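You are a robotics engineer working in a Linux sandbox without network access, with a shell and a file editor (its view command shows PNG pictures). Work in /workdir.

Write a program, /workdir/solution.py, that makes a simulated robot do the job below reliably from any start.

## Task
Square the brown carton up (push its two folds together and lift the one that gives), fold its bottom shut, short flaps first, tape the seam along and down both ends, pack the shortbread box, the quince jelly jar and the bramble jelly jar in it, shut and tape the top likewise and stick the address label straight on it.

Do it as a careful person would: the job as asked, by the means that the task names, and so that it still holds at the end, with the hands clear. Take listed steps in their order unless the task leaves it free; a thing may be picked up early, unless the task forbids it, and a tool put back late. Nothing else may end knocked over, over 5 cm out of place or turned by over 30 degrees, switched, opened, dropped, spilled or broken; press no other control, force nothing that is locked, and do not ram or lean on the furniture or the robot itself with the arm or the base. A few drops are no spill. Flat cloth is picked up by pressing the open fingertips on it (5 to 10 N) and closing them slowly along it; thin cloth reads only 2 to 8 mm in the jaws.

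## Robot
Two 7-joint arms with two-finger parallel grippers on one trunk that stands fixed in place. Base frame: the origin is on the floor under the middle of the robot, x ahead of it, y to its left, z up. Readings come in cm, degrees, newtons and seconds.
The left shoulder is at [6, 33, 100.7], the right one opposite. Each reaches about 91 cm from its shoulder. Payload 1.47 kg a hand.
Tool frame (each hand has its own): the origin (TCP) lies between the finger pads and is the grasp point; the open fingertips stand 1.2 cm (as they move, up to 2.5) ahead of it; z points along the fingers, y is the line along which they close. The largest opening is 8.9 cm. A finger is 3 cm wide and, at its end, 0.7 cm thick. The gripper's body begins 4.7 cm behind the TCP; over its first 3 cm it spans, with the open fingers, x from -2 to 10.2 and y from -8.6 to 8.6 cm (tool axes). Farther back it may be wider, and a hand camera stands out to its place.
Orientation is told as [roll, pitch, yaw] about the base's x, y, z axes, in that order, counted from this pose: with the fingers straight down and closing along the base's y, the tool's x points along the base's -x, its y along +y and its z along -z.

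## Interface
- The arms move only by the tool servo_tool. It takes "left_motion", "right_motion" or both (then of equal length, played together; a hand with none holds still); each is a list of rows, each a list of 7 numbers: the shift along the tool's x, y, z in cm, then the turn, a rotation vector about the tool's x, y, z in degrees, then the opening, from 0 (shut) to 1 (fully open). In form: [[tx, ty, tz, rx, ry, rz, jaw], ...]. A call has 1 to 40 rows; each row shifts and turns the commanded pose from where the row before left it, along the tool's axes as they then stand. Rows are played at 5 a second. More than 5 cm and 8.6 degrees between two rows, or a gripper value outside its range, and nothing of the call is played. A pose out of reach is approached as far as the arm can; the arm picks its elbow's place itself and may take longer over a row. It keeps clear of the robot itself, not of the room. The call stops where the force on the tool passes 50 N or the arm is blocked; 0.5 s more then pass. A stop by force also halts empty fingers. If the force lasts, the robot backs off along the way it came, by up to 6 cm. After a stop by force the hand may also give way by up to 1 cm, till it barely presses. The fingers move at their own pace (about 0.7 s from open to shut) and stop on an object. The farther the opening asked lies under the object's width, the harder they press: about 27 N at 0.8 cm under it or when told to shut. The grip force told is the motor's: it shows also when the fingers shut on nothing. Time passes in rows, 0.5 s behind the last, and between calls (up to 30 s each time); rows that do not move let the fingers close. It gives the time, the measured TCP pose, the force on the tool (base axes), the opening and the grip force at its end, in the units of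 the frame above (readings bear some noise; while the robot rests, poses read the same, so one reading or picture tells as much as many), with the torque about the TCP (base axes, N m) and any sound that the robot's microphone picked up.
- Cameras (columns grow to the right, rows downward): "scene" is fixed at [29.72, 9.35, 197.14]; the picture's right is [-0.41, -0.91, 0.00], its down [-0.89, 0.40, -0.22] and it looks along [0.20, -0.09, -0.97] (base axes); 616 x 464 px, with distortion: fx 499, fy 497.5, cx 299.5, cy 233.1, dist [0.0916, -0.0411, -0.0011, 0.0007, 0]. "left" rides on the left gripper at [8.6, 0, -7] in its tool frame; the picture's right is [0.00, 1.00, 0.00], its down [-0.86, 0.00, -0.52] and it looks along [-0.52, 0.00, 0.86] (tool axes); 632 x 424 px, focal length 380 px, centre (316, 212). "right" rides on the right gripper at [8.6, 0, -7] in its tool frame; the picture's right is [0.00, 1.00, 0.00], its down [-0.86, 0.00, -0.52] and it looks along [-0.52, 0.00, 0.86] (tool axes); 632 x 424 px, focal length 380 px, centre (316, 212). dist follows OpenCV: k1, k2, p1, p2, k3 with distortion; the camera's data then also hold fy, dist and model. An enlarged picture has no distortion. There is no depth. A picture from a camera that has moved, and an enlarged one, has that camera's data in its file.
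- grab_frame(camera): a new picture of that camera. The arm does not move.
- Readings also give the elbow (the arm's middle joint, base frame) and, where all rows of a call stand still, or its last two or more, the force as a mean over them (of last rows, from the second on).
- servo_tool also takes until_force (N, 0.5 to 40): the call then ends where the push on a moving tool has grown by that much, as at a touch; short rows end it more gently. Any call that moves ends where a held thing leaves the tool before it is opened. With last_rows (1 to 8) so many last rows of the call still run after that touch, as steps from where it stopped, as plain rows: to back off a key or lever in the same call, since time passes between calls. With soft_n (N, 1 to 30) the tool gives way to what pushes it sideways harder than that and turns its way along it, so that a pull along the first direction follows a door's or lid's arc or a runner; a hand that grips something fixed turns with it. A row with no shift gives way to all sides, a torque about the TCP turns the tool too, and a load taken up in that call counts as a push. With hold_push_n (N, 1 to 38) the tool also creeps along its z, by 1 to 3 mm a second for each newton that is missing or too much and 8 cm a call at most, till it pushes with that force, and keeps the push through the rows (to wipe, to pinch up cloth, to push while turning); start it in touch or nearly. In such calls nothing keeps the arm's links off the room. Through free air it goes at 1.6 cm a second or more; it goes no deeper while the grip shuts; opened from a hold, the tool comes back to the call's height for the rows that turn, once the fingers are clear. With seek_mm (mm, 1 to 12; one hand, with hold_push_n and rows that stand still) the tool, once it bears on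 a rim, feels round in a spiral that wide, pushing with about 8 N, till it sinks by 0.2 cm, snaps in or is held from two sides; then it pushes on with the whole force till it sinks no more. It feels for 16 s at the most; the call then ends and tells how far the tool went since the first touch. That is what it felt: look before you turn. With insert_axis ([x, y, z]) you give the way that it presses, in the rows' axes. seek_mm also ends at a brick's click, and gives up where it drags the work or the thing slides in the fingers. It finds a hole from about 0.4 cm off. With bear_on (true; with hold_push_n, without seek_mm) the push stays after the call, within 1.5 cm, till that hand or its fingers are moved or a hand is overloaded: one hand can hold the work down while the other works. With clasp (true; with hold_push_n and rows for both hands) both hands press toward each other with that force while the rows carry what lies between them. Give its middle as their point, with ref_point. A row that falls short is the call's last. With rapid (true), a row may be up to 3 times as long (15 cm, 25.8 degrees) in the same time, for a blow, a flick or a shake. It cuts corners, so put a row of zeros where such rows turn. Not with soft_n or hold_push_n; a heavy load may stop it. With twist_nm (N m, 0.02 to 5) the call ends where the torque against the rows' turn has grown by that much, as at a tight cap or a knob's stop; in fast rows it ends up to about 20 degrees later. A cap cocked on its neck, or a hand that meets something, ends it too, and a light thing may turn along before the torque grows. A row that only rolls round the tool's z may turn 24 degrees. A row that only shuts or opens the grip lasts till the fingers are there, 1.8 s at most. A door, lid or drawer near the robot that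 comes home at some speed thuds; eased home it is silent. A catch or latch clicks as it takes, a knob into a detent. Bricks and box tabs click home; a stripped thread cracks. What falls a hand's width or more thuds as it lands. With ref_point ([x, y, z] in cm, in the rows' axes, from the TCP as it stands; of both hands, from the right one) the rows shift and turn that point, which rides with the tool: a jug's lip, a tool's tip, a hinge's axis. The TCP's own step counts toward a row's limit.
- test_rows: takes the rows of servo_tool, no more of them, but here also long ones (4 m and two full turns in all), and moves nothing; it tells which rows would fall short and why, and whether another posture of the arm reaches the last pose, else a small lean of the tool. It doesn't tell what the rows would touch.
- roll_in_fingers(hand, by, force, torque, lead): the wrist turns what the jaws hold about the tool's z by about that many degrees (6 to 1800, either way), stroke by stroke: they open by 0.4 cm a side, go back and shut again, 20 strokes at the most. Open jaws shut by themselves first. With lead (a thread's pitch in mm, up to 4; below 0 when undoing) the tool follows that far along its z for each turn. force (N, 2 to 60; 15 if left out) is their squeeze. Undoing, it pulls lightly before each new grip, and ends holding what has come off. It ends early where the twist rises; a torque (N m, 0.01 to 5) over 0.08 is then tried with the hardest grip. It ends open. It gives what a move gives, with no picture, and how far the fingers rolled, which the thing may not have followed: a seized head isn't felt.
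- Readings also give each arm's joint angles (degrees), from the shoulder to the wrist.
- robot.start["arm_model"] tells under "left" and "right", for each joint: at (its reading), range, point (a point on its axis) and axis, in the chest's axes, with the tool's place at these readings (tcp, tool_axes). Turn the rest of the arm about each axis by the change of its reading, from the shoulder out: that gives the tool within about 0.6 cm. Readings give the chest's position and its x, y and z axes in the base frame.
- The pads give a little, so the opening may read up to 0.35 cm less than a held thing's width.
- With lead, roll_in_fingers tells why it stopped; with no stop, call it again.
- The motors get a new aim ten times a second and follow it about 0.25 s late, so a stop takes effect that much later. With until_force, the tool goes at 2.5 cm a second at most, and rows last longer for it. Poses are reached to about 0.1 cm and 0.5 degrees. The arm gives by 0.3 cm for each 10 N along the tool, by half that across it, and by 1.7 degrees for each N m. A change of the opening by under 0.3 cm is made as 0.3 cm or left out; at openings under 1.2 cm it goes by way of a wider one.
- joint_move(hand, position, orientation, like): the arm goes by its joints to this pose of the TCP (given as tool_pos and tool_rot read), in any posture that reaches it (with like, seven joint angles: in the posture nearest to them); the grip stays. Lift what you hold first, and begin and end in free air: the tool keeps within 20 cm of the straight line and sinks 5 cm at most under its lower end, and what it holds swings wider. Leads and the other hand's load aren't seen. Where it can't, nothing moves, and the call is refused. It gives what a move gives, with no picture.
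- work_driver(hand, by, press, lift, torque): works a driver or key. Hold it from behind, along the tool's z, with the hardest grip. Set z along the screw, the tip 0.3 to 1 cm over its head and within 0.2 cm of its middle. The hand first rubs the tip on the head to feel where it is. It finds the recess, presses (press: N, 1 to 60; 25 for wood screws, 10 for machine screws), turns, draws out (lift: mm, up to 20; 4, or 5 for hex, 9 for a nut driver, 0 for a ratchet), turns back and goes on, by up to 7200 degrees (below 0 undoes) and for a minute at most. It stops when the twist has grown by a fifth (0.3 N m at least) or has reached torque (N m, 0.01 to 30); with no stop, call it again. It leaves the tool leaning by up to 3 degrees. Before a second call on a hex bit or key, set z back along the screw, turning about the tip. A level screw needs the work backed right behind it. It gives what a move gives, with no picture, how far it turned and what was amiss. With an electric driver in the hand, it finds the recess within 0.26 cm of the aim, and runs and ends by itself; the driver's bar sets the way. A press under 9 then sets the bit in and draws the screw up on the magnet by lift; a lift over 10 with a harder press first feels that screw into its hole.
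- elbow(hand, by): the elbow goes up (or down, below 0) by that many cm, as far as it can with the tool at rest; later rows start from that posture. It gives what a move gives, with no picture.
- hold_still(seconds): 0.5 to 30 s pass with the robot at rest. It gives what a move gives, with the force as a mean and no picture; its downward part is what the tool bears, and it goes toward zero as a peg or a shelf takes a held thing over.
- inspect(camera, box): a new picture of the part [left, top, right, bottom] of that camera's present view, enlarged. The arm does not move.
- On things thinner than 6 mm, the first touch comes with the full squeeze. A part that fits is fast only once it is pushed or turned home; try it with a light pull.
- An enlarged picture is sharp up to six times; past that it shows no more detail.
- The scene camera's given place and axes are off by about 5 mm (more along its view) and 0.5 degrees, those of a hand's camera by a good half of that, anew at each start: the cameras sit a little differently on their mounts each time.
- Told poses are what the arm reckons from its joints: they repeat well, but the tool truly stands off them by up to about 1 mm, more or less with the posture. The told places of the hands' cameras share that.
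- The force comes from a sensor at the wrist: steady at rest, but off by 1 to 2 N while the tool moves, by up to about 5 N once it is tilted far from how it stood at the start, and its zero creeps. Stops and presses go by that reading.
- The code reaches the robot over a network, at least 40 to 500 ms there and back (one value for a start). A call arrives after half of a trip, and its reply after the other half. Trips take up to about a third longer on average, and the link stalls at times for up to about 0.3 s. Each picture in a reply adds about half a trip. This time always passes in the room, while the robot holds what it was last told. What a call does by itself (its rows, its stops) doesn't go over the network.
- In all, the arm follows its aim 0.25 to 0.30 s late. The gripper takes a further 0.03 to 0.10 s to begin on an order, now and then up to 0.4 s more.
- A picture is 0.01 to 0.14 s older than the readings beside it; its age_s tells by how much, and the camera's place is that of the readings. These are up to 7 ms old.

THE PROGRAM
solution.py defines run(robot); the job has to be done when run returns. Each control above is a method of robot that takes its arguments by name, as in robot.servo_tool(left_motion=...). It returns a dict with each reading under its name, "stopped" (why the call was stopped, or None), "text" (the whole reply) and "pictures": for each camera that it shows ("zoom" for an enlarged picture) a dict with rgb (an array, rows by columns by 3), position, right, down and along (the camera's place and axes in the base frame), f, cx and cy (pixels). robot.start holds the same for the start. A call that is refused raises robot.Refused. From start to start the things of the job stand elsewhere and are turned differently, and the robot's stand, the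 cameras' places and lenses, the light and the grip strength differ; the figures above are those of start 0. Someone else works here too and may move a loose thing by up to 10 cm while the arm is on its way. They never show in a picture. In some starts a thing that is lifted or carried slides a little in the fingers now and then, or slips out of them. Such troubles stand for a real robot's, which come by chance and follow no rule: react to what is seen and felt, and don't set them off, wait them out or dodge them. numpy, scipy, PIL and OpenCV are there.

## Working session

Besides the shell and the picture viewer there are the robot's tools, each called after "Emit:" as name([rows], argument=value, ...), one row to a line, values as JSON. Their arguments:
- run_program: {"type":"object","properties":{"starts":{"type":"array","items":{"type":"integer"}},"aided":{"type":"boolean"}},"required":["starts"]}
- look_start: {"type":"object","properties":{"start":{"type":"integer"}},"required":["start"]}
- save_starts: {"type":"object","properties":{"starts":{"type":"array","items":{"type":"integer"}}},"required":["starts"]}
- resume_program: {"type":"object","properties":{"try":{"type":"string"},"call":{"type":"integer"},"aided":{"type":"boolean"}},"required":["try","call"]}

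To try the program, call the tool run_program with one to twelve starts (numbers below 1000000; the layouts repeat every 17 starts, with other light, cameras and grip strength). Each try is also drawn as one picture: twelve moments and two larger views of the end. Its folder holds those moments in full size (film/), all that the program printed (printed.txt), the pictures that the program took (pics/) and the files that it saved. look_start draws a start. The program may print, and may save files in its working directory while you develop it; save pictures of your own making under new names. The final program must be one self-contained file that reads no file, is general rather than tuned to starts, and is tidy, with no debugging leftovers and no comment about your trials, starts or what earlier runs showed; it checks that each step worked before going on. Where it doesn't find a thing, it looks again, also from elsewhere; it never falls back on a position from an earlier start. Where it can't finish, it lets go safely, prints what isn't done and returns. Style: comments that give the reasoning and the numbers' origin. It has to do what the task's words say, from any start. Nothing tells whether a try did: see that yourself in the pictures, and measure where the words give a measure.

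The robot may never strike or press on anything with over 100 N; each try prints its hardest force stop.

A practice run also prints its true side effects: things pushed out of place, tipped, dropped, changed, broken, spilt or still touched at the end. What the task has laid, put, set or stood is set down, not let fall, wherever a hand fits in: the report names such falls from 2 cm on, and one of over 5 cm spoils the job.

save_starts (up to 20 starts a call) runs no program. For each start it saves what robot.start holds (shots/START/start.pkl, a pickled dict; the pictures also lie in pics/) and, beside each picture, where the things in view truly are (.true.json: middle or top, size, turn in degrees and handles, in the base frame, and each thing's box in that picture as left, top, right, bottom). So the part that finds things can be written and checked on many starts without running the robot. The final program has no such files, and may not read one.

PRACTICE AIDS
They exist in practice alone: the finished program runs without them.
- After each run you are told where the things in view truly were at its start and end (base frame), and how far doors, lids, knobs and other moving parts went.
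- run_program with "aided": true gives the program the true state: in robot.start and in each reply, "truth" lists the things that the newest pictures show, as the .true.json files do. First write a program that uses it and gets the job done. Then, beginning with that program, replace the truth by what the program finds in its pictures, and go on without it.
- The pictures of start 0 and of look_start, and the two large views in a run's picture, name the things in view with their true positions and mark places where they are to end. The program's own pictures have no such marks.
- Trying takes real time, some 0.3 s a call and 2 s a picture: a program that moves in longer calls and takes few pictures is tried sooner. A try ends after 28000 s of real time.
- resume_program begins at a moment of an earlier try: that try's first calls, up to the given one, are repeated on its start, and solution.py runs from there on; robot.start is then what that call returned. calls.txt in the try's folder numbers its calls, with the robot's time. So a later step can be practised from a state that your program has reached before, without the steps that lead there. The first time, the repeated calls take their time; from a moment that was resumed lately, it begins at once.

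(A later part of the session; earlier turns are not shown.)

```bash
cd /workdir; cat src/p1_see.py
```

```text
# ---------------------------------------------------------------- seeing
#
# Only the hands' cameras are used: they are the truer ones and can go close.
# Each thing is a set of convex bodies of one colour. Its outline is first slid
# over a plan of the table, and then drawn onto the edges in the pictures.

PLAN_STEP = 0.5
PLAN_X = np.arange(35, 105, PLAN_STEP)  # all that the arms reach, and a margin
PLAN_Y = np.arange(-100, 100, PLAN_STEP)
MOUNT_ERROR = vec(*[math.radians(0.3)] * 3, 0.25, 0.25, 0.5)  # of a hand's camera, as specified


class View:
    """A picture with its pixels sorted by colour."""

    def __init__(self, picture, mount):
        self.mount = mount  # turn and shift that correct the camera's told place; shared
        self.eye = vec(*picture["position"])
        self.axes = np.array([picture[k] for k in ("right", "down", "along")], float)
        self.focal, self.centre = picture["f"], vec(picture["cx"], picture["cy"])
        self.size = picture["rgb"].shape[:2]
        # Log ratios of the channels, less those of the green table top, depend neither on
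        # the light's strength nor on its cast. The limits lie midway between the colours.
        logs = np.log(cv2.GaussianBlur(picture["rgb"].astype(np.float32), (0, 0), 0.8) + 4)
        light, red, blue = logs[..., 1], logs[..., 0] - logs[..., 1], logs[..., 2] - logs[..., 1]
        top = (abs(red + 0.12) < 0.16) & (abs(blue + 0.2) < 0.22) & (red + blue < -0.12) & (light > 3.8)
        if not top.any():
            top[:] = True
        light, red, blue = (c - np.median(c[top]) for c in (light, red, blue))
        self.light, self.red, self.blue = light, red, blue
        table = (red > -0.25) & (red - blue < 0.33) & (red + blue < 0.14) & (blue < 0.16) & (light > -1.2)
        dark = (light < -0.9) & (abs(red) < 0.6) & ~table
        white = (light > 0.3) & (red + blue > 0.08) & (red < 0.4)
        self.masks = {
            "table": table,
            "ground": table | ((red > 0.4) & (red < 0.95) & (blue > -0.36 * red) & (light > -1.5)),  # or the floor
            "dark": dark,
            "card": (red > 0.15) & (red < 0.9) & (blue < -0.42 * red) & (red - blue > 0.33),
            "red": ((red + 2.5 * blue > 0.9) & (red > 0.5) & (light + red > -0.7)
                    | (red > 0.38) & (blue > 0.08) & (light > -0.2)),  # or pink with glare
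            "blue": (blue - red > 0.35) & (blue > 0.2) & (red < 0),
            "green": (red < -0.25) & (blue < 0),
            "white": white,
        }
        for name in ("red", "blue", "white"):  # print and glare count as part of a thing
            mask = cv2.medianBlur(self.masks[name].astype(np.uint8), 3)
            for rim in cv2.findContours(mask, cv2.RETR_EXTERNAL, cv2.CHAIN_APPROX_SIMPLE)[0]:
                hull = cv2.convexHull(rim)
                whole = cv2.contourArea(rim) > 0.8 * cv2.contourArea(hull)
                cv2.drawContours(mask, [hull if whole else rim], -1, 1, cv2.FILLED)
            self.masks[name] = mask > 0
        self.masks["gun"] = self.masks["red"] | ((red - blue > 1.15) & ~dark)  # its handle, hub and orange tape
        # The box is green round white panels, which join its parts where glare has split them.
        green = cv2.medianBlur(self.masks["green"].astype(np.uint8), 3)
        _, patches = cv2.connectedComponents(cv2.dilate(green | self.masks["white"], np.ones((5, 5), np.uint8)))
        for patch in np.unique(patches[green > 0]):
            cv2.fillConvexPoly(green, cv2.convexHull(cv2.findNonZero(green * (patches == patch))), 1)
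        self.masks["green"] = green > 0

    def against(self, colour):
        """Where a thing of that colour surely is not.

        Card bears tape and print and has dark edges; glare may whiten any colour.
        """
        if colour == "card":
            return self.masks["ground"]
        return ~self.masks[colour] & ((self.light < 0.3) | (colour == "white"))

    def project(self, points, mount=None):
        mount = self.mount if mount is None else mount
        local = (points - self.eye) @ self.axes.T
        local = local + np.cross(mount[:3], local) + mount[3:]
        return self.centre - 0.5 + self.focal * local[..., :2] / np.maximum(local[..., 2:], 1)

    def sample(self, image, pixels):
        """The image at these pixels; zero outside the picture."""
        return cv2.remap(image.astype(np.float32), pixels.astype(np.float32), None, cv2.INTER_LINEAR)

    def plan(self, image, height):
        """The image laid onto the plan's grid at that height."""
        grid = np.dstack(np.broadcast_arrays(PLAN_X[:, None], PLAN_Y[None], height))
        return self.sample(image, self.project(grid))


def slab(corner, *edges):
    return np.array([corner + i * edges[0] + j * edges[1] + k * edges[2]
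                     for i in (0, 1) for j in (0, 1) for k in (0, 1)])


def block(middle, size):
    return slab(vec(*middle) - vec(*size) / 2, *np.diag(size))


def drum(middle, radius, low, high):
    return np.array([vec(*middle, z) + heading(a) * radius for a in range(0, 360, 15) for z in (low, high)])


def carton_bodies(skew, first, second):
    """The twelve panels: x along the carton, z toward the first end, origin between the walls.

    skew is the angle between the walls; first and second are how far the flaps of the two
    ends are folded in, in the order front (-y), +x, back, -x.
    """
    across = heading(skew) * WIDTH
    start = -X * LENGTH / 2 - Y * WIDTH / 2
    corners = [start, start + X * LENGTH, start + X * LENGTH + across, start + across]
    bodies = []
    for i in range(4):
        a, b = corners[i], corners[(i + 1) % 4]
        along = unit(b - a)
        out = vec(along[1], -along[0], 0)
        height = SHORT_WALL if i % 2 else LONG_WALL
        lap, inset = 0.15, 0.22  # a wall runs on past its crease; a flap stops short of it
        bodies.append(slab(a - along * lap - UP * height / 2, b - a + 2 * lap * along, UP * height, out * BOARD))
        for end, angle in ((UP, first[i]), (-UP, second[i])):
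            bodies.append(slab(a + along * inset + end * height / 2, b - a - 2 * inset * along,
                               (end * cosd(angle) - out * sind(angle)) * FLAP,
                               (out * cosd(angle) + end * sind(angle)) * BOARD))
    return bodies


# bodies(*form) gives the bodies over the origin on the table. form holds the expected values
# of what may bend, slack their spread. level is the height at which the plan is searched,
# period the turn after which the thing looks the same (0 if round).
Shape = namedtuple("Shape", "colour bodies level period form slack", defaults=((), ()))
Found = namedtuple("Found", "at yaw form match")


def lying(skew, slack, far_shut=False):
    """The carton on a long wall, its origin under that wall's middle; form: skew, flaps."""
    def bodies(skew, *flaps):
        onto_side = np.array([[1, 0, 0], [0, 0, -1], [0, 1, 0]])
        return [b @ onto_side.T + UP * SIDE for b in carton_bodies(skew, flaps[:4], flaps[4:])]
    flaps = [0] * 4 + [90 * far_shut] * 4
    return Shape("card", bodies, 0.5 + 6 * sind(skew), 360 if far_shut or skew < 80 else 180,
                 (skew, *flaps), (slack, *[0.1 + slack / 4] * 8))


def standing(foot, short=0, far=0, near=0, slack=6):
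    """The carton on an end, foot under the walls' middle; form: skew, upper flaps, lower flaps."""
    def bodies(skew, *flaps):
        return [b - X * WIDTH / 2 * cosd(skew) + UP * foot for b in carton_bodies(skew, flaps[:4], flaps[4:])]
    lower, give = (90, 0.1) if foot == SHUT_END else (0, 2)
    return Shape("card", bodies, foot, 180, (90, near, short, far, short, *[lower] * 4),
                 (1.5, *[slack] * 4, *[give] * 4))


def label_at(height, droop=0, slack=0.1):
    """The label with its middle at that height and its +x end hanging down; form: height, droop."""
    def bodies(height, droop):
        return [block((0, 0, 0), (10, 5.6, 0.02)) @ turn(Y, droop).T + UP * height]
    return Shape("white", bodies, height, 360 if droop else 180, (height, droop), (slack, 10 * slack))


def gun_stance(roll, pitch, height):
    """The gun rolled about its length and with its nose raised, its origin under the middle of its
    tape roll, which is that high; form: roll, pitch, height."""
    parts = (block((-12.2, -2.8, 0), (12.8, 1.9, 2.6)), drum((0, 0), 5.35, -2.45, 2.45),  # handle and roll
             drum((10.5, -6.0), 1.2, -2.45, 2.45),  # the roller, and the tape that runs to it
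             slab(vec(4.1, 3.4, -2.4), vec(7.3, -8.6, 0), UP * 4.8, X * 0.02))

    def bodies(roll, pitch, height):
        return [part @ (turn(Y, -pitch) @ turn(X, roll)).T + UP * height for part in parts]
    return Shape("gun", bodies, height, 360, (roll, pitch, height), (4, 8, 0.3))


# The other things, measured on them. The gun's origin is under the middle of its handle.
FLAT, SQUARED, SEALED = lying(2, 0.5), lying(85, 5), standing(SHUT_END, 90, 90, 90, 3)
HUB = vec(12.95, 2.78, 5.45)  # the top of the tape roll's red middle
GUN = Shape("red", lambda: [block((0.6, 0, 2.9), (12.8, 1.9, 2.6)), drum(HUB[:2], 3.58, HUB[2] - 0.1, HUB[2])], 5, 360)
# After a fall it lies flat or stands on either edge, with its tail on the table or on another thing.
GUN_STANCES = [gun_stance(*form) for form in ((0, 0, 2.9), (-90, 22, 5.35), (-90, 0, 5.35), (90, 7, 5.9), (90, -20, 6.1))]
LABEL = label_at(7.5)  # on its stand
SHORTBREAD = Shape("green", lambda: [block((0, 0, 2.25), (11, 5, 4.5))], 3, 180)
QUINCE, BRAMBLE = (Shape(c, lambda: [drum((0, 0), 2.25, 5.0, 6.0)], 5.5, 0) for c in ("red", "blue"))  # their lids


def fallen_lid(colour):
    """The lid of a jar that lies on its side, with its axis along x."""
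    return Shape(colour, lambda: [drum((0, 0), 2.25, -0.5, 0.5) @ turn(Y, 90) + UP * 2.6], 3, 180)


def placed(shape, table, x, y, yaw, *form):
    spin = turn(UP, yaw).T
    return [b @ spin + vec(x, y, table) for b in shape.bodies(*form)]


def silhouette(size, outlines):
    mask = np.zeros(size, np.uint8)
    for points in outlines:
        cv2.fillConvexPoly(mask, cv2.convexHull(np.round(points * 16).astype(np.int32)), 1, shift=4)
    return mask


def search_plan(views, shape, table, guess, yaws, radius):
    """The x, y and yaw at which the thing's colour best fills its outline and ends at it."""
    level = table + shape.level
    evidence = []
    for view in views:
        mine = view.masks[shape.colour]
        hidden = view.masks["dark"] & ~mine & (shape.colour != "white")  # behind a finger
        evidence.append(view.plan(np.where(mine, 1, -1) * ~hidden, level))
    witnesses = sum(view.plan(np.ones(view.size), level) for view in views)
    allowed = np.hypot(PLAN_X[:, None] - guess[0], PLAN_Y[None] - guess[1]) < radius
    half = 60  # cells; the flat carton reaches 25 cm from its origin
    best = (-np.inf,)
    for yaw in yaws:
        bodies = placed(shape, table, *guess[:2], yaw, *shape.form)
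        score = 0
        for view, seen in zip(views, evidence):
            cast = [view.eye + (b - view.eye) * (level - view.eye[2]) / (b[:, 2:] - view.eye[2]) for b in bodies]
            inner = silhouette((2 * half + 1,) * 2, [(c[:, 1::-1] - guess[1::-1]) / PLAN_STEP + half for c in cast])
            ring = cv2.dilate(inner, np.ones((5, 5), np.uint8)) - inner
            pattern = (inner / inner.sum() - ring / ring.sum()).astype(np.float32)
            score = score + cv2.filter2D(seen, -1, pattern, borderType=cv2.BORDER_CONSTANT)
        score /= np.maximum(1, cv2.filter2D(witnesses, -1, abs(pattern) / 2))  # the mean over the views
        i, j = np.unravel_index(np.argmax(np.where(allowed, score, -np.inf)), allowed.shape)
        best = max(best, (score[i, j], PLAN_X[i], PLAN_Y[j], yaw))
    return vec(*best[1:])


def edge_matches(view, shape, bodies, span):
    """Points on the outline (as weights on the bodies' corners), their outward normals, and how
    many pixels out from each the picture's edge lies (nan where there is none within span)."""
    outlines = [view.project(b) for b in bodies]
    corners = np.vstack(outlines)
    weights, normals, first = [], [], 0
    for points in outlines:
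        hull = cv2.convexHull(points.astype(np.float32), returnPoints=False).ravel() + first
        for i, j in zip(hull, np.roll(hull, -1)):
            step = corners[j] - corners[i]
            count = int(np.clip(np.linalg.norm(step) / 4 + 0.5, 0, 100))
            for share in (np.arange(count) + 0.5) / max(count, 1):
                row = np.zeros(len(corners))
                row[[i, j]] = 1 - share, share
                weights.append(row)
                normals.append(unit(step) @ [[0, -1], [1, 0]])
        first += len(points)
    weights, normals = np.reshape(weights, (-1, len(corners))), np.reshape(normals, (-1, 2))
    if len(weights):
        beyond = (weights @ corners)[:, None] + normals[:, None] * vec(2, 4)[:, None]
        free = view.sample(1 - silhouette(view.size, outlines), beyond).min(1) > 0.6
        weights, normals = weights[free], normals[free]
    if not len(weights):
        return weights, normals, np.zeros(0)
    steps = np.arange(-span - 3, span + 4.0)
    lines = (weights @ corners)[:, None] + normals[:, None] * steps[:, None]
    mine = view.sample(view.masks[shape.colour], lines)
    rest = view.sample(view.against(shape.colour), lines)
    edge = ((rest[:, 3:-3] < 0.5) & (rest[:, 4:-2] >= 0.5) & (rest[:, 6:] >= 0.5)
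            & (np.maximum(mine[:, :-6], mine[:, 2:-4]) > 0.5))
    where = steps[3:-3] + (0.5 - rest[:, 3:-3]) / np.maximum(rest[:, 4:-2] - rest[:, 3:-3], 1e-3)
    where = np.where(edge, where, np.inf)
    offsets = where[np.arange(len(where)), np.argmin(abs(where), 1)]
    return weights, normals, np.where(np.isfinite(offsets), offsets, np.nan)


def agreement(views, shape, bodies):
    """Near 1 if the colour fills the outline and ends there, to 0.3 cm; parts out of view count against it."""
    right = wrong = in_view = 0
    for view in views:
        outlines = [view.project(b) for b in bodies]
        corners = np.vstack(outlines)
        in_view += np.mean(np.all((corners > 0) & (corners < view.size[::-1]), 1))
        inside = silhouette(view.size, outlines)
        cm = view.focal / np.linalg.norm(bodies[0].mean(0) - view.eye)
        depth, gap = (cv2.distanceTransform(m, cv2.DIST_L2, 3) / cm for m in (inside, 1 - inside))
        mine = view.masks[shape.colour]
        hidden = view.masks["dark"] & ~mine
        right += np.sum(mine & (depth > 0))
        wrong += (np.sum(view.against(shape.colour) & ~hidden & (depth > 0.3)) + np.sum(mine & (gap > 0.3) & (gap < 2))
                  + 0.1 * np.sum(hidden & (depth > 0.3)))
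    return min(1, in_view) * right / max(1, right + 5 * wrong)


def fit(views, shape, table, pose, mounts=()):
    """Draws the outline onto the pictures' edges by robust least squares, from pose on.

    The given camera mounts are fitted along with it and corrected in place.
    """
    own = 3 + len(shape.form)
    values = np.concatenate([pose, shape.form, *mounts])
    prior = np.concatenate([pose, shape.form, np.zeros(6 * len(mounts))])
    spread = np.concatenate([[5, 5, 20], shape.slack, *[MOUNT_ERROR] * len(mounts)])

    def projected(values):
        corners = np.vstack(placed(shape, table, *values[:own]))
        trial = {id(m): values[own + 6 * k:own + 6 * k + 6] for k, m in enumerate(mounts)}
        return [view.project(corners, trial.get(id(view.mount))) for view in views]

    for span in (18, 14, 10, 7, 5, 4, 3, 3):
        bodies = placed(shape, table, *values[:own])
        matches = [edge_matches(view, shape, bodies, span) for view in views]
        offsets = np.concatenate([m[2] for m in matches])
        seen = np.isfinite(offsets)
        if seen.sum() < 12:
            return Found(vec(*values[:2], table), values[2], values[3:own], 0.0)

        def outward(values):
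            return np.concatenate([np.sum(w @ p * n, 1) for (w, n, _), p in zip(matches, projected(values))])[seen]

        base = outward(values)
        slope = np.array([outward(values + d) - base for d in np.diag(spread * 1e-3)]).T * 1e3
        step = np.zeros(len(values))
        for _ in range(4):
            # Neighbours on one edge share their error, so each counts as good to 2 pixels only.
            trust = 1 / (1 + ((offsets[seen] - slope @ step) / (span / 3)) ** 2) / 2 ** 2
            step = np.linalg.solve(slope.T * trust @ slope + np.eye(len(step)),
                                   slope.T * trust @ offsets[seen] + (prior - values) / spread)
        values = values + step * spread
        for k, mount in enumerate(mounts):
            mount[:] = values[own + 6 * k:own + 6 * k + 6]
    match = agreement(views, shape, placed(shape, table, *values[:own]))
    return Found(vec(*values[:2], table), values[2], values[3:own], match)


def find(views, shape, table, guess, yaw=0, radius=200, yaw_range=180):
    """Looks for the thing within radius of guess and yaw_range of yaw."""
    reach = min(yaw_range, shape.period / 2)
    x, y, yaw = search_plan(views, shape, table, guess, yaw + np.arange(-reach, reach + 1, 10), radius)
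    yaws = yaw + np.arange(-6, 7, 3) if shape.period else [0]
    return fit(views, shape, table, search_plan(views, shape, table, vec(x, y), yaws, 5))
```

```bash
cd /workdir; sed -n 1,400p src/p3_job.py
```

```text
# ---------------------------------------------------------------- the job

TABLE_HEIGHT = 74.0  # a standard bench; the first touch makes it exact
WORK_X = 61.5  # the carton is well on the table here, and both arms reach all its sides
CROSSWISE = -90  # the carton's yaw when its length runs from left to right
GOOD_MATCH = 0.72  # a true fit gives over 0.85, one on another thing under 0.6

# width is where the fingers grip, radius covers the footprint, lean is how far the hand leans
# on it, and slot is its place in the carton: along, across, and the hand's yaw to the carton.
Good = namedtuple("Good", "name shape width height radius lean slot")
GOODS = (Good("shortbread box", SHORTBREAD, 5.0, 4.5, 6.0, 0, (3.3, 0.0, 180)),
         Good("quince jelly jar", QUINCE, 4.5, 6.0, 2.6, 8, (-3.3, 2.95, 180)),
         Good("bramble jelly jar", BRAMBLE, 4.5, 6.0, 2.6, 8, (-3.3, -2.95, 0)))
UPRIGHT_REACH = 69.5  # from the shoulder, with the fingers straight down and the elbow still bent

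# The gun is held from above near the front of its handle, as close to its centre of weight as
# the fingers get. The lower edge of its nose and the roller's axle are given in the tool's frame.
GUN_LENGTH, HANDLE_WIDTH = 24.5, 1.9  # the length from the middle of the handle to the nose
NOSE, TAIL, ROLLER, ROLLER_RADIUS = vec(-21.7, 0, 3.1), 8.7, vec(-20.5, -3.17, 0.2), 1.2
PINCHED = 3.2  # from the label's middle to the fingertips
TAPE_DOWN = 4.2  # how far the tape goes down the ends: nearly half the wall


def carton_axes(yaw):
    """Along the carton, to the robot's right, and across it, away from the robot."""
    return heading(yaw), heading(yaw + 90)


def flap_stances(foot):
    """The upright carton from open to shut. A flap springs back by nearly half of its fold."""
    return [standing(foot, *flaps) for flaps in ((0, 0, 0), (50, 0, 0), (86, 50, 0), (86, 50, 50))]


def clasp(middle, yaw, gap, pitch, toe):
    """Both hands with their fingertips gap outside the short walls, toed in toward middle.

    Two spread fingertips a side hold the carton against turning between them.
    """
    along, across = carton_axes(yaw)
    poses = {}
    for hand, out, lift, inward in zip(HANDS, (-along, along), np.broadcast_to(pitch, 2), np.broadcast_to(toe, 2)):
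        forward = across * sind(lift) - UP * cosd(lift)
        axes = frame(forward * cosd(inward) - out * sind(inward), out)
        poses[hand] = tips_at(middle + out * (END + gap) + axes[:, 0] * HALF_FINGER, axes, 0.4)
    return poses


def on_nose(nose, yaw, pitch):
    """The right hand's pose with the gun's nose there, pointing along yaw and down by pitch."""
    axes = frame(-UP * cosd(pitch) - heading(yaw) * sind(pitch), UP * sind(pitch) - heading(yaw) * cosd(pitch))
    return Pose(nose - axes @ NOSE, axes, 0.6)


def gun_way(gun, home):
    """The right hand's poses from the lying gun till it hangs nose down, and its joints at the first.

    The gun is nose heavy and may swivel in the fingers, so its nose stays close over the table
    until it is upright. It is turned half round, which unwinds the last joint: steeply, to keep
    the handle off the carton, and a little to the left of its home, to keep the roll off the label.
    """
    nose = gun.at + heading(gun.yaw) * GUN_LENGTH
    end = vec(58, home.at[1] + 4.5, gun.at[2] + 3.5)
    outward = bearing(end - SHOULDER["right"])
    spin = wrap(bearing(gun.at - SHOULDER["right"]) - gun.yaw - 179) - 1
    way = [on_nose(nose, gun.yaw, 0)]
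    way += [within_reach("right", on_nose(nose + UP * 0.4, gun.yaw + spin * pitch / 600, pitch))
            for pitch in (2, 12, 24, 35)]
    nose = (way[-1].at + way[-1].axes @ NOSE) * vec(1, 1, 0) + UP * end[2]
    spin += wrap(outward + 180 - gun.yaw - spin)
    stations = [(nose + (end - nose) * s, gun.yaw + spin * s, 36 + 21 * sind(gun.yaw + spin * s) ** 2)
                for s in np.linspace(0.12, 1, 9)]
    stations += [(end + vec(x, 0, z), outward + 180, pitch) for x, z, pitch in ((5, 0, 63), (11, 0, 90), (11, 7, 90))]
    way += [within_reach("right", on_nose(*station)) for station in stations]
    return way, (outward, 20, 0, 80, 0, 80, np.clip(spin, -165, 165))


def pinch(middle, yaw, tilt, jaw=0):
    """The right hand, tilted down, with its fingertips at the near end of a label that lies there."""
    along = heading(yaw)
    return tips_at(middle - along * PINCHED, frame(along * cosd(tilt) - UP * sind(tilt), np.cross(along, UP)), jaw)


def together(stations):
    return {hand: [poses[hand] for poses in stations] for hand in HANDS}


class Job:
    def __init__(self, robot):
        self.robot = robot
        self.arms = Arms(robot)
        self.table = TABLE_HEIGHT
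        self.mounts = {hand: np.zeros(6) for hand in HANDS}
        self.views = []  # the newest pictures of the carton, while it has not been touched since
        self.carton = self.gun = self.gun_home = self.label = None
        self.handle = None  # how the gun's handle lay in the fingers when it was gripped
        self.goods = {}
        self.fallen = set()  # the jars that were last seen lying; their place is then that of the lid
        self.free = None  # the plan's cells where the table is bare
        self.put_back = None  # takes what a hand carries back to where it came from

    # ------------------------------------------------------------ looking

    def picture(self, hand):
        return View(self.robot.grab_frame(camera=hand)["pictures"][hand], self.mounts[hand])

    def look(self, **poses):
        """A picture from each of these poses; the hands then go back to their starting posture."""
        views = []
        for hand, pose in poses.items():
            self.arms.ready("right" if hand == "left" else "left")
            self.arms.travel(hand, pose)
            views.append(self.picture(hand))
        self.arms.ready(hand)
        return views

    def stand_aside(self, hand, room=36):
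        side = 1 if hand == "left" else -1
        y = side * max(side * self.carton.at[1] + room, 30)
        self.arms.travel(hand, Pose(vec(48, y, self.table + 37), rpy(0, 10, 180)))

    def overview(self, y):
        """High over the table's front edge: the picture takes in a strip 80 cm wide."""
        return camera_at(vec(48, y, self.table + 50), vec(60, y, self.table))

    def overviews(self, name, hand, views=()):
        """The given pictures, and then new ones of that hand's half of the table, till a thing is found."""
        if views:
            yield views
        for y in (30, 55, 8, 42):
            yield self.look(**{hand: self.overview(y if hand == "left" else -y)})
        raise Failed(f"the {name} is not to be seen")

    def search(self, shape, name, hand, views=(), **limits):
        for views in self.overviews(name, hand, views):
            found = find(views, shape, self.table, vec(WORK_X, views[0].eye[1]), **limits)
            if found.match > GOOD_MATCH:
                return found

    def carton_view(self, hand):
        """From the front and the side, so that the upright corners stand against the table."""
        x, y = min(self.carton.at[0], 66), self.carton.at[1]
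        side = 1 if hand == "left" else -1
        return camera_at(vec(x - 17, y + 17 * side, self.table + 46), vec(x - 3, y + 2 * side, self.table + 6))

    def see_carton(self, *shapes):
        """Finds the carton in whichever of these stances fits best, and returns that one's number."""
        for again in (False, True):
            if again or not self.views:
                self.views = self.look(**{hand: self.carton_view(hand) for hand in HANDS})
            fits = [find(self.views, shape, self.table, self.carton.at, CROSSWISE, 30, 80) for shape in shapes]
            best = int(np.argmax([found.match for found in fits]))
            moved = flat_distance(fits[best].at, self.carton.at)
            if fits[best].match > GOOD_MATCH / 2:
                self.carton = fits[best]
            if fits[best].match > GOOD_MATCH and (again or moved < 12):
                return best
        raise Failed("the carton does not stand as it should")

    def survey(self):
        for hand in sorted(HANDS, key=lambda h: flat_distance(self.arms.aim[h].at, READY[h]), reverse=True):
            self.arms.ready(hand)
        views = self.look(left=self.overview(28), right=self.overview(-30))
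        self.carton = self.search(FLAT, "flat carton", "left", views, yaw=CROSSWISE, yaw_range=80)
        for good in GOODS:
            self.search_good(good, views[:1])
        self.gun = self.search(GUN, "tape gun", "right", views[1:])
        self.label = self.search(LABEL, "label", "right", views[1:])
        views += self.look(left=self.overview(self.work_y(31) + 42))  # where the goods can be put aside
        self.free = sum(view.plan(view.masks["table"], self.table) for view in views) > 0.5

    def feel_table(self):
        """Touches the table's top on the clear spot nearest to the middle of the work."""
        room = cv2.distanceTransform(self.free.astype(np.uint8), cv2.DIST_L2, 5) * PLAN_STEP
        far = np.hypot(PLAN_X[:, None] - 58, PLAN_Y[None] - self.gun.at[1] - 6)
        i, j = np.unravel_index(np.argmin(far + 1000 * (room < 3)), far.shape)
        hand = "left" if PLAN_Y[j] > 0 else "right"
        down = tips_at(vec(PLAN_X[i], PLAN_Y[j], self.table), rpy(0, 0, 180), 0)
        self.arms.travel(hand, shifted(down, UP * 18))
        self.arms.go(hand, shifted(down, UP * 4))
        if not self.arms.go(hand, shifted(down, -UP * 2), step=0.3, touch=3):
            raise Setback("the table is not where it was seen")
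        felt = self.arms.measured(hand).at[2] - down.at[2]
        self.arms.shift(hand, UP * 18)
        self.arms.ready(hand)
        self.table += felt

    # ------------------------------------------------------------ trying and checking

    def achieve(self, done, action, tries=3):
        """Repeats an action until a look shows that it has worked."""
        trouble = "it did not come out right"
        for _ in range(tries):
            if self.attempt(done):
                return
            try:
                action()
            except Setback as setback:
                trouble = str(setback)
                self.withdraw()
            self.views = []
        if not self.attempt(done):
            raise Failed(trouble)

    def attempt(self, action, tries=4):
        """Repeats an action that checks itself."""
        for _ in range(tries):
            try:
                return action()
            except Setback as setback:
                trouble = str(setback)
                self.views = []
                self.withdraw()
        raise Failed(trouble)

    def withdraw(self):
        """Brings both hands clear and empty. What one of them still carries goes back to its place."""
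        arms = self.arms
        for hand in sorted(HANDS, key=lambda h: h == arms.carrying):
            for let_go in (self.put_back, self.put_back, self.put_down):
                if hand == arms.carrying:
                    with contextlib.suppress(Setback):
                        let_go()
            with contextlib.suppress(Setback):  # the other hand may still come clear
                here = arms.measured(hand)
                if here.at[2] < self.table + 26:
                    back = shifted(here, UP * 1.5 - here.axes[:, 2] * 4)
                    high = shifted(back, UP * max(0, self.table + 28 - back.at[2]))
                    arms.go(hand, within_reach(hand, back), within_reach(hand, high), step=2)
                if arms.carrying:
                    self.stand_aside(hand, 50)
        for hand in HANDS:
            with contextlib.suppress(Setback):
                arms.ready(hand)

    def put_down(self):
        """The last resort: lowers what is carried over the table until it rests there, and lets go."""
        arms, hand = self.arms, self.arms.carrying
        arms.approach(**{hand: [shifted(arms.aim[hand], X * max(0, WORK_X - arms.aim[hand].at[0]))]})
        arms.shift(hand, UP * (self.table + 2.5 - arms.aim[hand].at[2]), step=0.5, touch=3)
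        arms.carrying = None
        arms.grip(hand, 1)

    # ------------------------------------------------------------ making room

    def work_y(self, beside_gun):
        """So far left of the gun's handle, but no farther right than the left arm reaches."""
        return max(self.gun.at[1] + beside_gun, -5)

    def in_the_way(self, x, y, radius):
        """Whether the flat carton, or the left hand at the carton's end, will pass over this spot.

        The hand and its camera stand out 28 cm from the carton's middle when it clasps, and its
        knuckles would meet the standing flaps when it takes a good from within 18 cm.
        """
        zones = (5, self.work_y(31) + 28), (9, self.work_y(31) + 18), (12, self.work_y(32.5) + 13)
        return np.any([(x - radius < WORK_X + depth) & (y - radius < edge) for depth, edge in zones], 0)

    def extra_lean(self, good, at):
        """Leaning the hand brings the wrist nearer to the shoulder, for things beyond upright reach."""
        beyond = flat_distance(at, SHOULDER["left"]) - UPRIGHT_REACH
        return max(0, math.degrees(math.asin(np.clip(beyond / WRIST, -1, 0.7))) - good.lean)

    def needs_parking(self, good):
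        found = self.goods[good]
        ends = [0] if good.shape.period == 0 else [-3.5, 3.5]  # the box counts as two discs
        discs = [found.at + heading(found.yaw) * end for end in ends]
        return self.extra_lean(good, found.at) > 1 or any(self.in_the_way(x, y, 2.8) for x, y, _ in discs)

    def parking_spot(self, good, farthest=np.inf):
        """The nearest clear spot out of the way, and the height at which the good can get there."""
        x, y = np.meshgrid(PLAN_X, PLAN_Y, indexing="ij")
        start = self.goods[good].at
        room = cv2.distanceTransform(self.free.astype(np.uint8), cv2.DIST_L2, 5) * PLAN_STEP
        reach = np.hypot(x - SHOULDER["left"][0], y - SHOULDER["left"][1])
        spare = room - good.radius - 2  # 2 cm from edges and 3 from other goods leave room for the fingers
        length = np.maximum(np.hypot(x - start[0], y - start[1]), 0.1)
        crossed = np.zeros(x.shape, bool)
        for other, found in self.goods.items():
            if other is not good:
                dx, dy = found.at[:2] - start[:2]
                spare = np.minimum(spare, np.hypot(x - dx - start[0], y - dy - start[1]) - good.radius - other.radius - 3)
                share = np.clip(((x - start[0]) * dx + (y - start[1]) * dy) / length ** 2, 0, 1)
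                crossed |= (np.hypot((x - start[0]) * share - dx, (y - start[1]) * share - dy)
                            < good.radius + other.radius + 1.5)
        usable = (spare > -2) & (reach < UPRIGHT_REACH - 1) & (x < farthest) & ~self.in_the_way(x, y, good.radius + 0.7)
        if not usable.any():
            raise Failed(f"there is no room to put the {good.name} aside")
        cost = length + 10 * crossed + 200 * np.maximum(0, -spare)  # a tight spot only if there is no other
        best = np.unravel_index(np.argmin(np.where(usable, cost, np.inf)), x.shape)
        return vec(x[best], y[best], self.table), 8 if crossed[best] else 2

    def mark_free(self, good):
        at = self.goods[good].at
        self.free |= (np.hypot(PLAN_X[:, None] - at[0], PLAN_Y[None] - at[1]) < good.radius + 3) & (
            PLAN_X[:, None] > PLAN_X[self.free.sum(1) > 40][0])

    def make_room(self):
        for good in sorted(GOODS, key=lambda g: -self.goods[g].at[1]):
            self.achieve(lambda: not self.needs_parking(good), lambda: self.park(good), tries=4)

    def park(self, good):
        self.make_graspable(good)
        start = self.pick(good)
        self.mark_free(good)
        spot, lift = self.parking_spot(good)
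        end = start._replace(at=vec(*spot[:2], start.at[2]))
        self.arms.go("left", within_reach("left", shifted(start, UP * lift)), shifted(end, UP * lift), step=2)
        self.set_down(good, end)
        self.goods[good] = self.goods[good]._replace(at=spot)
        self.make_graspable(good)
        self.arms.go("left", within_reach("left", shifted(self.arms.aim["left"], UP * 8)))

    # ------------------------------------------------------------ handling the goods

    def grasp_pose(self, good):
        """The left hand's pose on the good, and its axes once the good hangs square in the jaws."""
        found = self.goods[good]
        outward = bearing(found.at - SHOULDER["left"])
        if good.shape.period:
            yaw = outward + wrap(found.yaw - outward, 180)
        else:
            def clear(yaw):  # the open fingers stand 3.5 to 4.7 cm from the jar's axis
                fingers = [found.at + heading(yaw + 90) * side for side in (-4.1, 4.1)]
                return min([4.5] + [flat_distance(f, o.at) for f in fingers for g, o in self.goods.items() if g is not good])
            yaw = max((outward + d for d in (0, 25, -25, 50, -50, 75)), key=clear)
        extra = self.extra_lean(good, found.at)
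        axes = turn(np.cross(heading(outward), UP), extra) @ rpy(0, good.lean, 180 + yaw)
        at = vec(*found.at[:2], self.table + good.height + 0.6)  # high, to keep the hand above the flaps
        return Pose(at, axes, (good.width + 2.6) / STROKE), rpy(0, good.lean + extra * cosd(yaw - outward), 180 + yaw)

    def see_good(self, good, views, guess, radius):
        """Whether the good shows there; if so, its place is noted."""
        found = find(views, good.shape, self.table, guess, radius=radius)
        if found.match > GOOD_MATCH:
            self.fallen.discard(good)
        elif good.shape.period == 0:
            found = find(views, fallen_lid(good.shape.colour), self.table, guess, radius=radius)
            if found.match < 0.5:  # the jar may hide a part of it
                return False
            self.fallen.add(good)
        else:
            return False
        self.goods[good] = found
        return True

    def search_good(self, good, views=()):
        for views in self.overviews(good.name, "left", views):
            if self.see_good(good, views, vec(WORK_X + 10, 35), 45):
                return

    def go_over(self, grasp):
        """Brings the open left hand 9 cm behind that pose, by a high way if it has far to go."""
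        above, here = within_reach("left", shifted(grasp, -grasp.axes[:, 2] * 9, 1)), self.arms.aim["left"]
        if flat_distance(here.at, above.at) > 5 or np.trace(here.axes.T @ above.axes) < 2:  # turned by 60
            self.arms.go("left", within_reach("left", shifted(here, UP * max(0, self.table + 24 - here.at[2]))))
            self.arms.travel("left", above._replace(at=vec(*above.at[:2], self.table + 26)))
        self.arms.go("left", above)
        return above

    def hover(self, good):
        """Finds the good from close over it, until it stays where it was seen."""
        for _ in range(4):
            before = self.goods[good]
            above = self.go_over(self.grasp_pose(good)[0])
            for aside in (0, 12, -12):  # glare on its top moves with the camera
                if aside:
                    eye = above.at + above.axes @ (CAMERA_AT + Y * aside) + UP * 10
                    way = shifted(above, UP * 12), camera_at(eye, before.at, above.axes[:, 0])
                    self.arms.go("left", *[within_reach("left", pose) for pose in way])
                if self.see_good(good, [self.picture("left")], before.at, 14):
                    break
            else:
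                self.search_good(good)
            if flat_distance(self.goods[good].at, before.at) < 2:
                return
        raise Setback(f"the {good.name} does not stay in its place")

    def make_graspable(self, good):
        """Finds the good anew, and sets right what a fall or another hand has done to it."""
        for _ in range(3):
            self.hover(good)
            found = self.goods[good]
            crosswise = abs(sind(found.yaw - bearing(found.at - SHOULDER["left"]))) if good.shape.period else 0
            if good in self.fallen:
                self.stand_up(good)
            elif self.extra_lean(good, found.at) * crosswise > 13:  # the far finger would pass over it
                self.draw_near(good)
            else:
                return
        raise Setback(f"the {good.name} cannot be taken as it lies")

    def draw_near(self, good):
        """Slides the box into upright reach under the spread fingertips, clear of the other goods."""
        arms, found = self.arms, self.goods[good]
        outward, beyond = bearing(found.at - SHOULDER["left"]), flat_distance(found.at, SHOULDER["left"]) - UPRIGHT_REACH
        end = max((found.at - heading(outward + d) * beyond for d in (0, 20, -20)), key=lambda at: min(
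            [10] + [flat_distance(at, other.at) for other in self.goods.values() if other is not found]))
        axes = rpy(0, self.extra_lean(good, found.at) + 3, 180 + outward)
        top = tips_at(found.at + UP * good.height + axes[:, 0] * HALF_FINGER, axes, 0.3)
```

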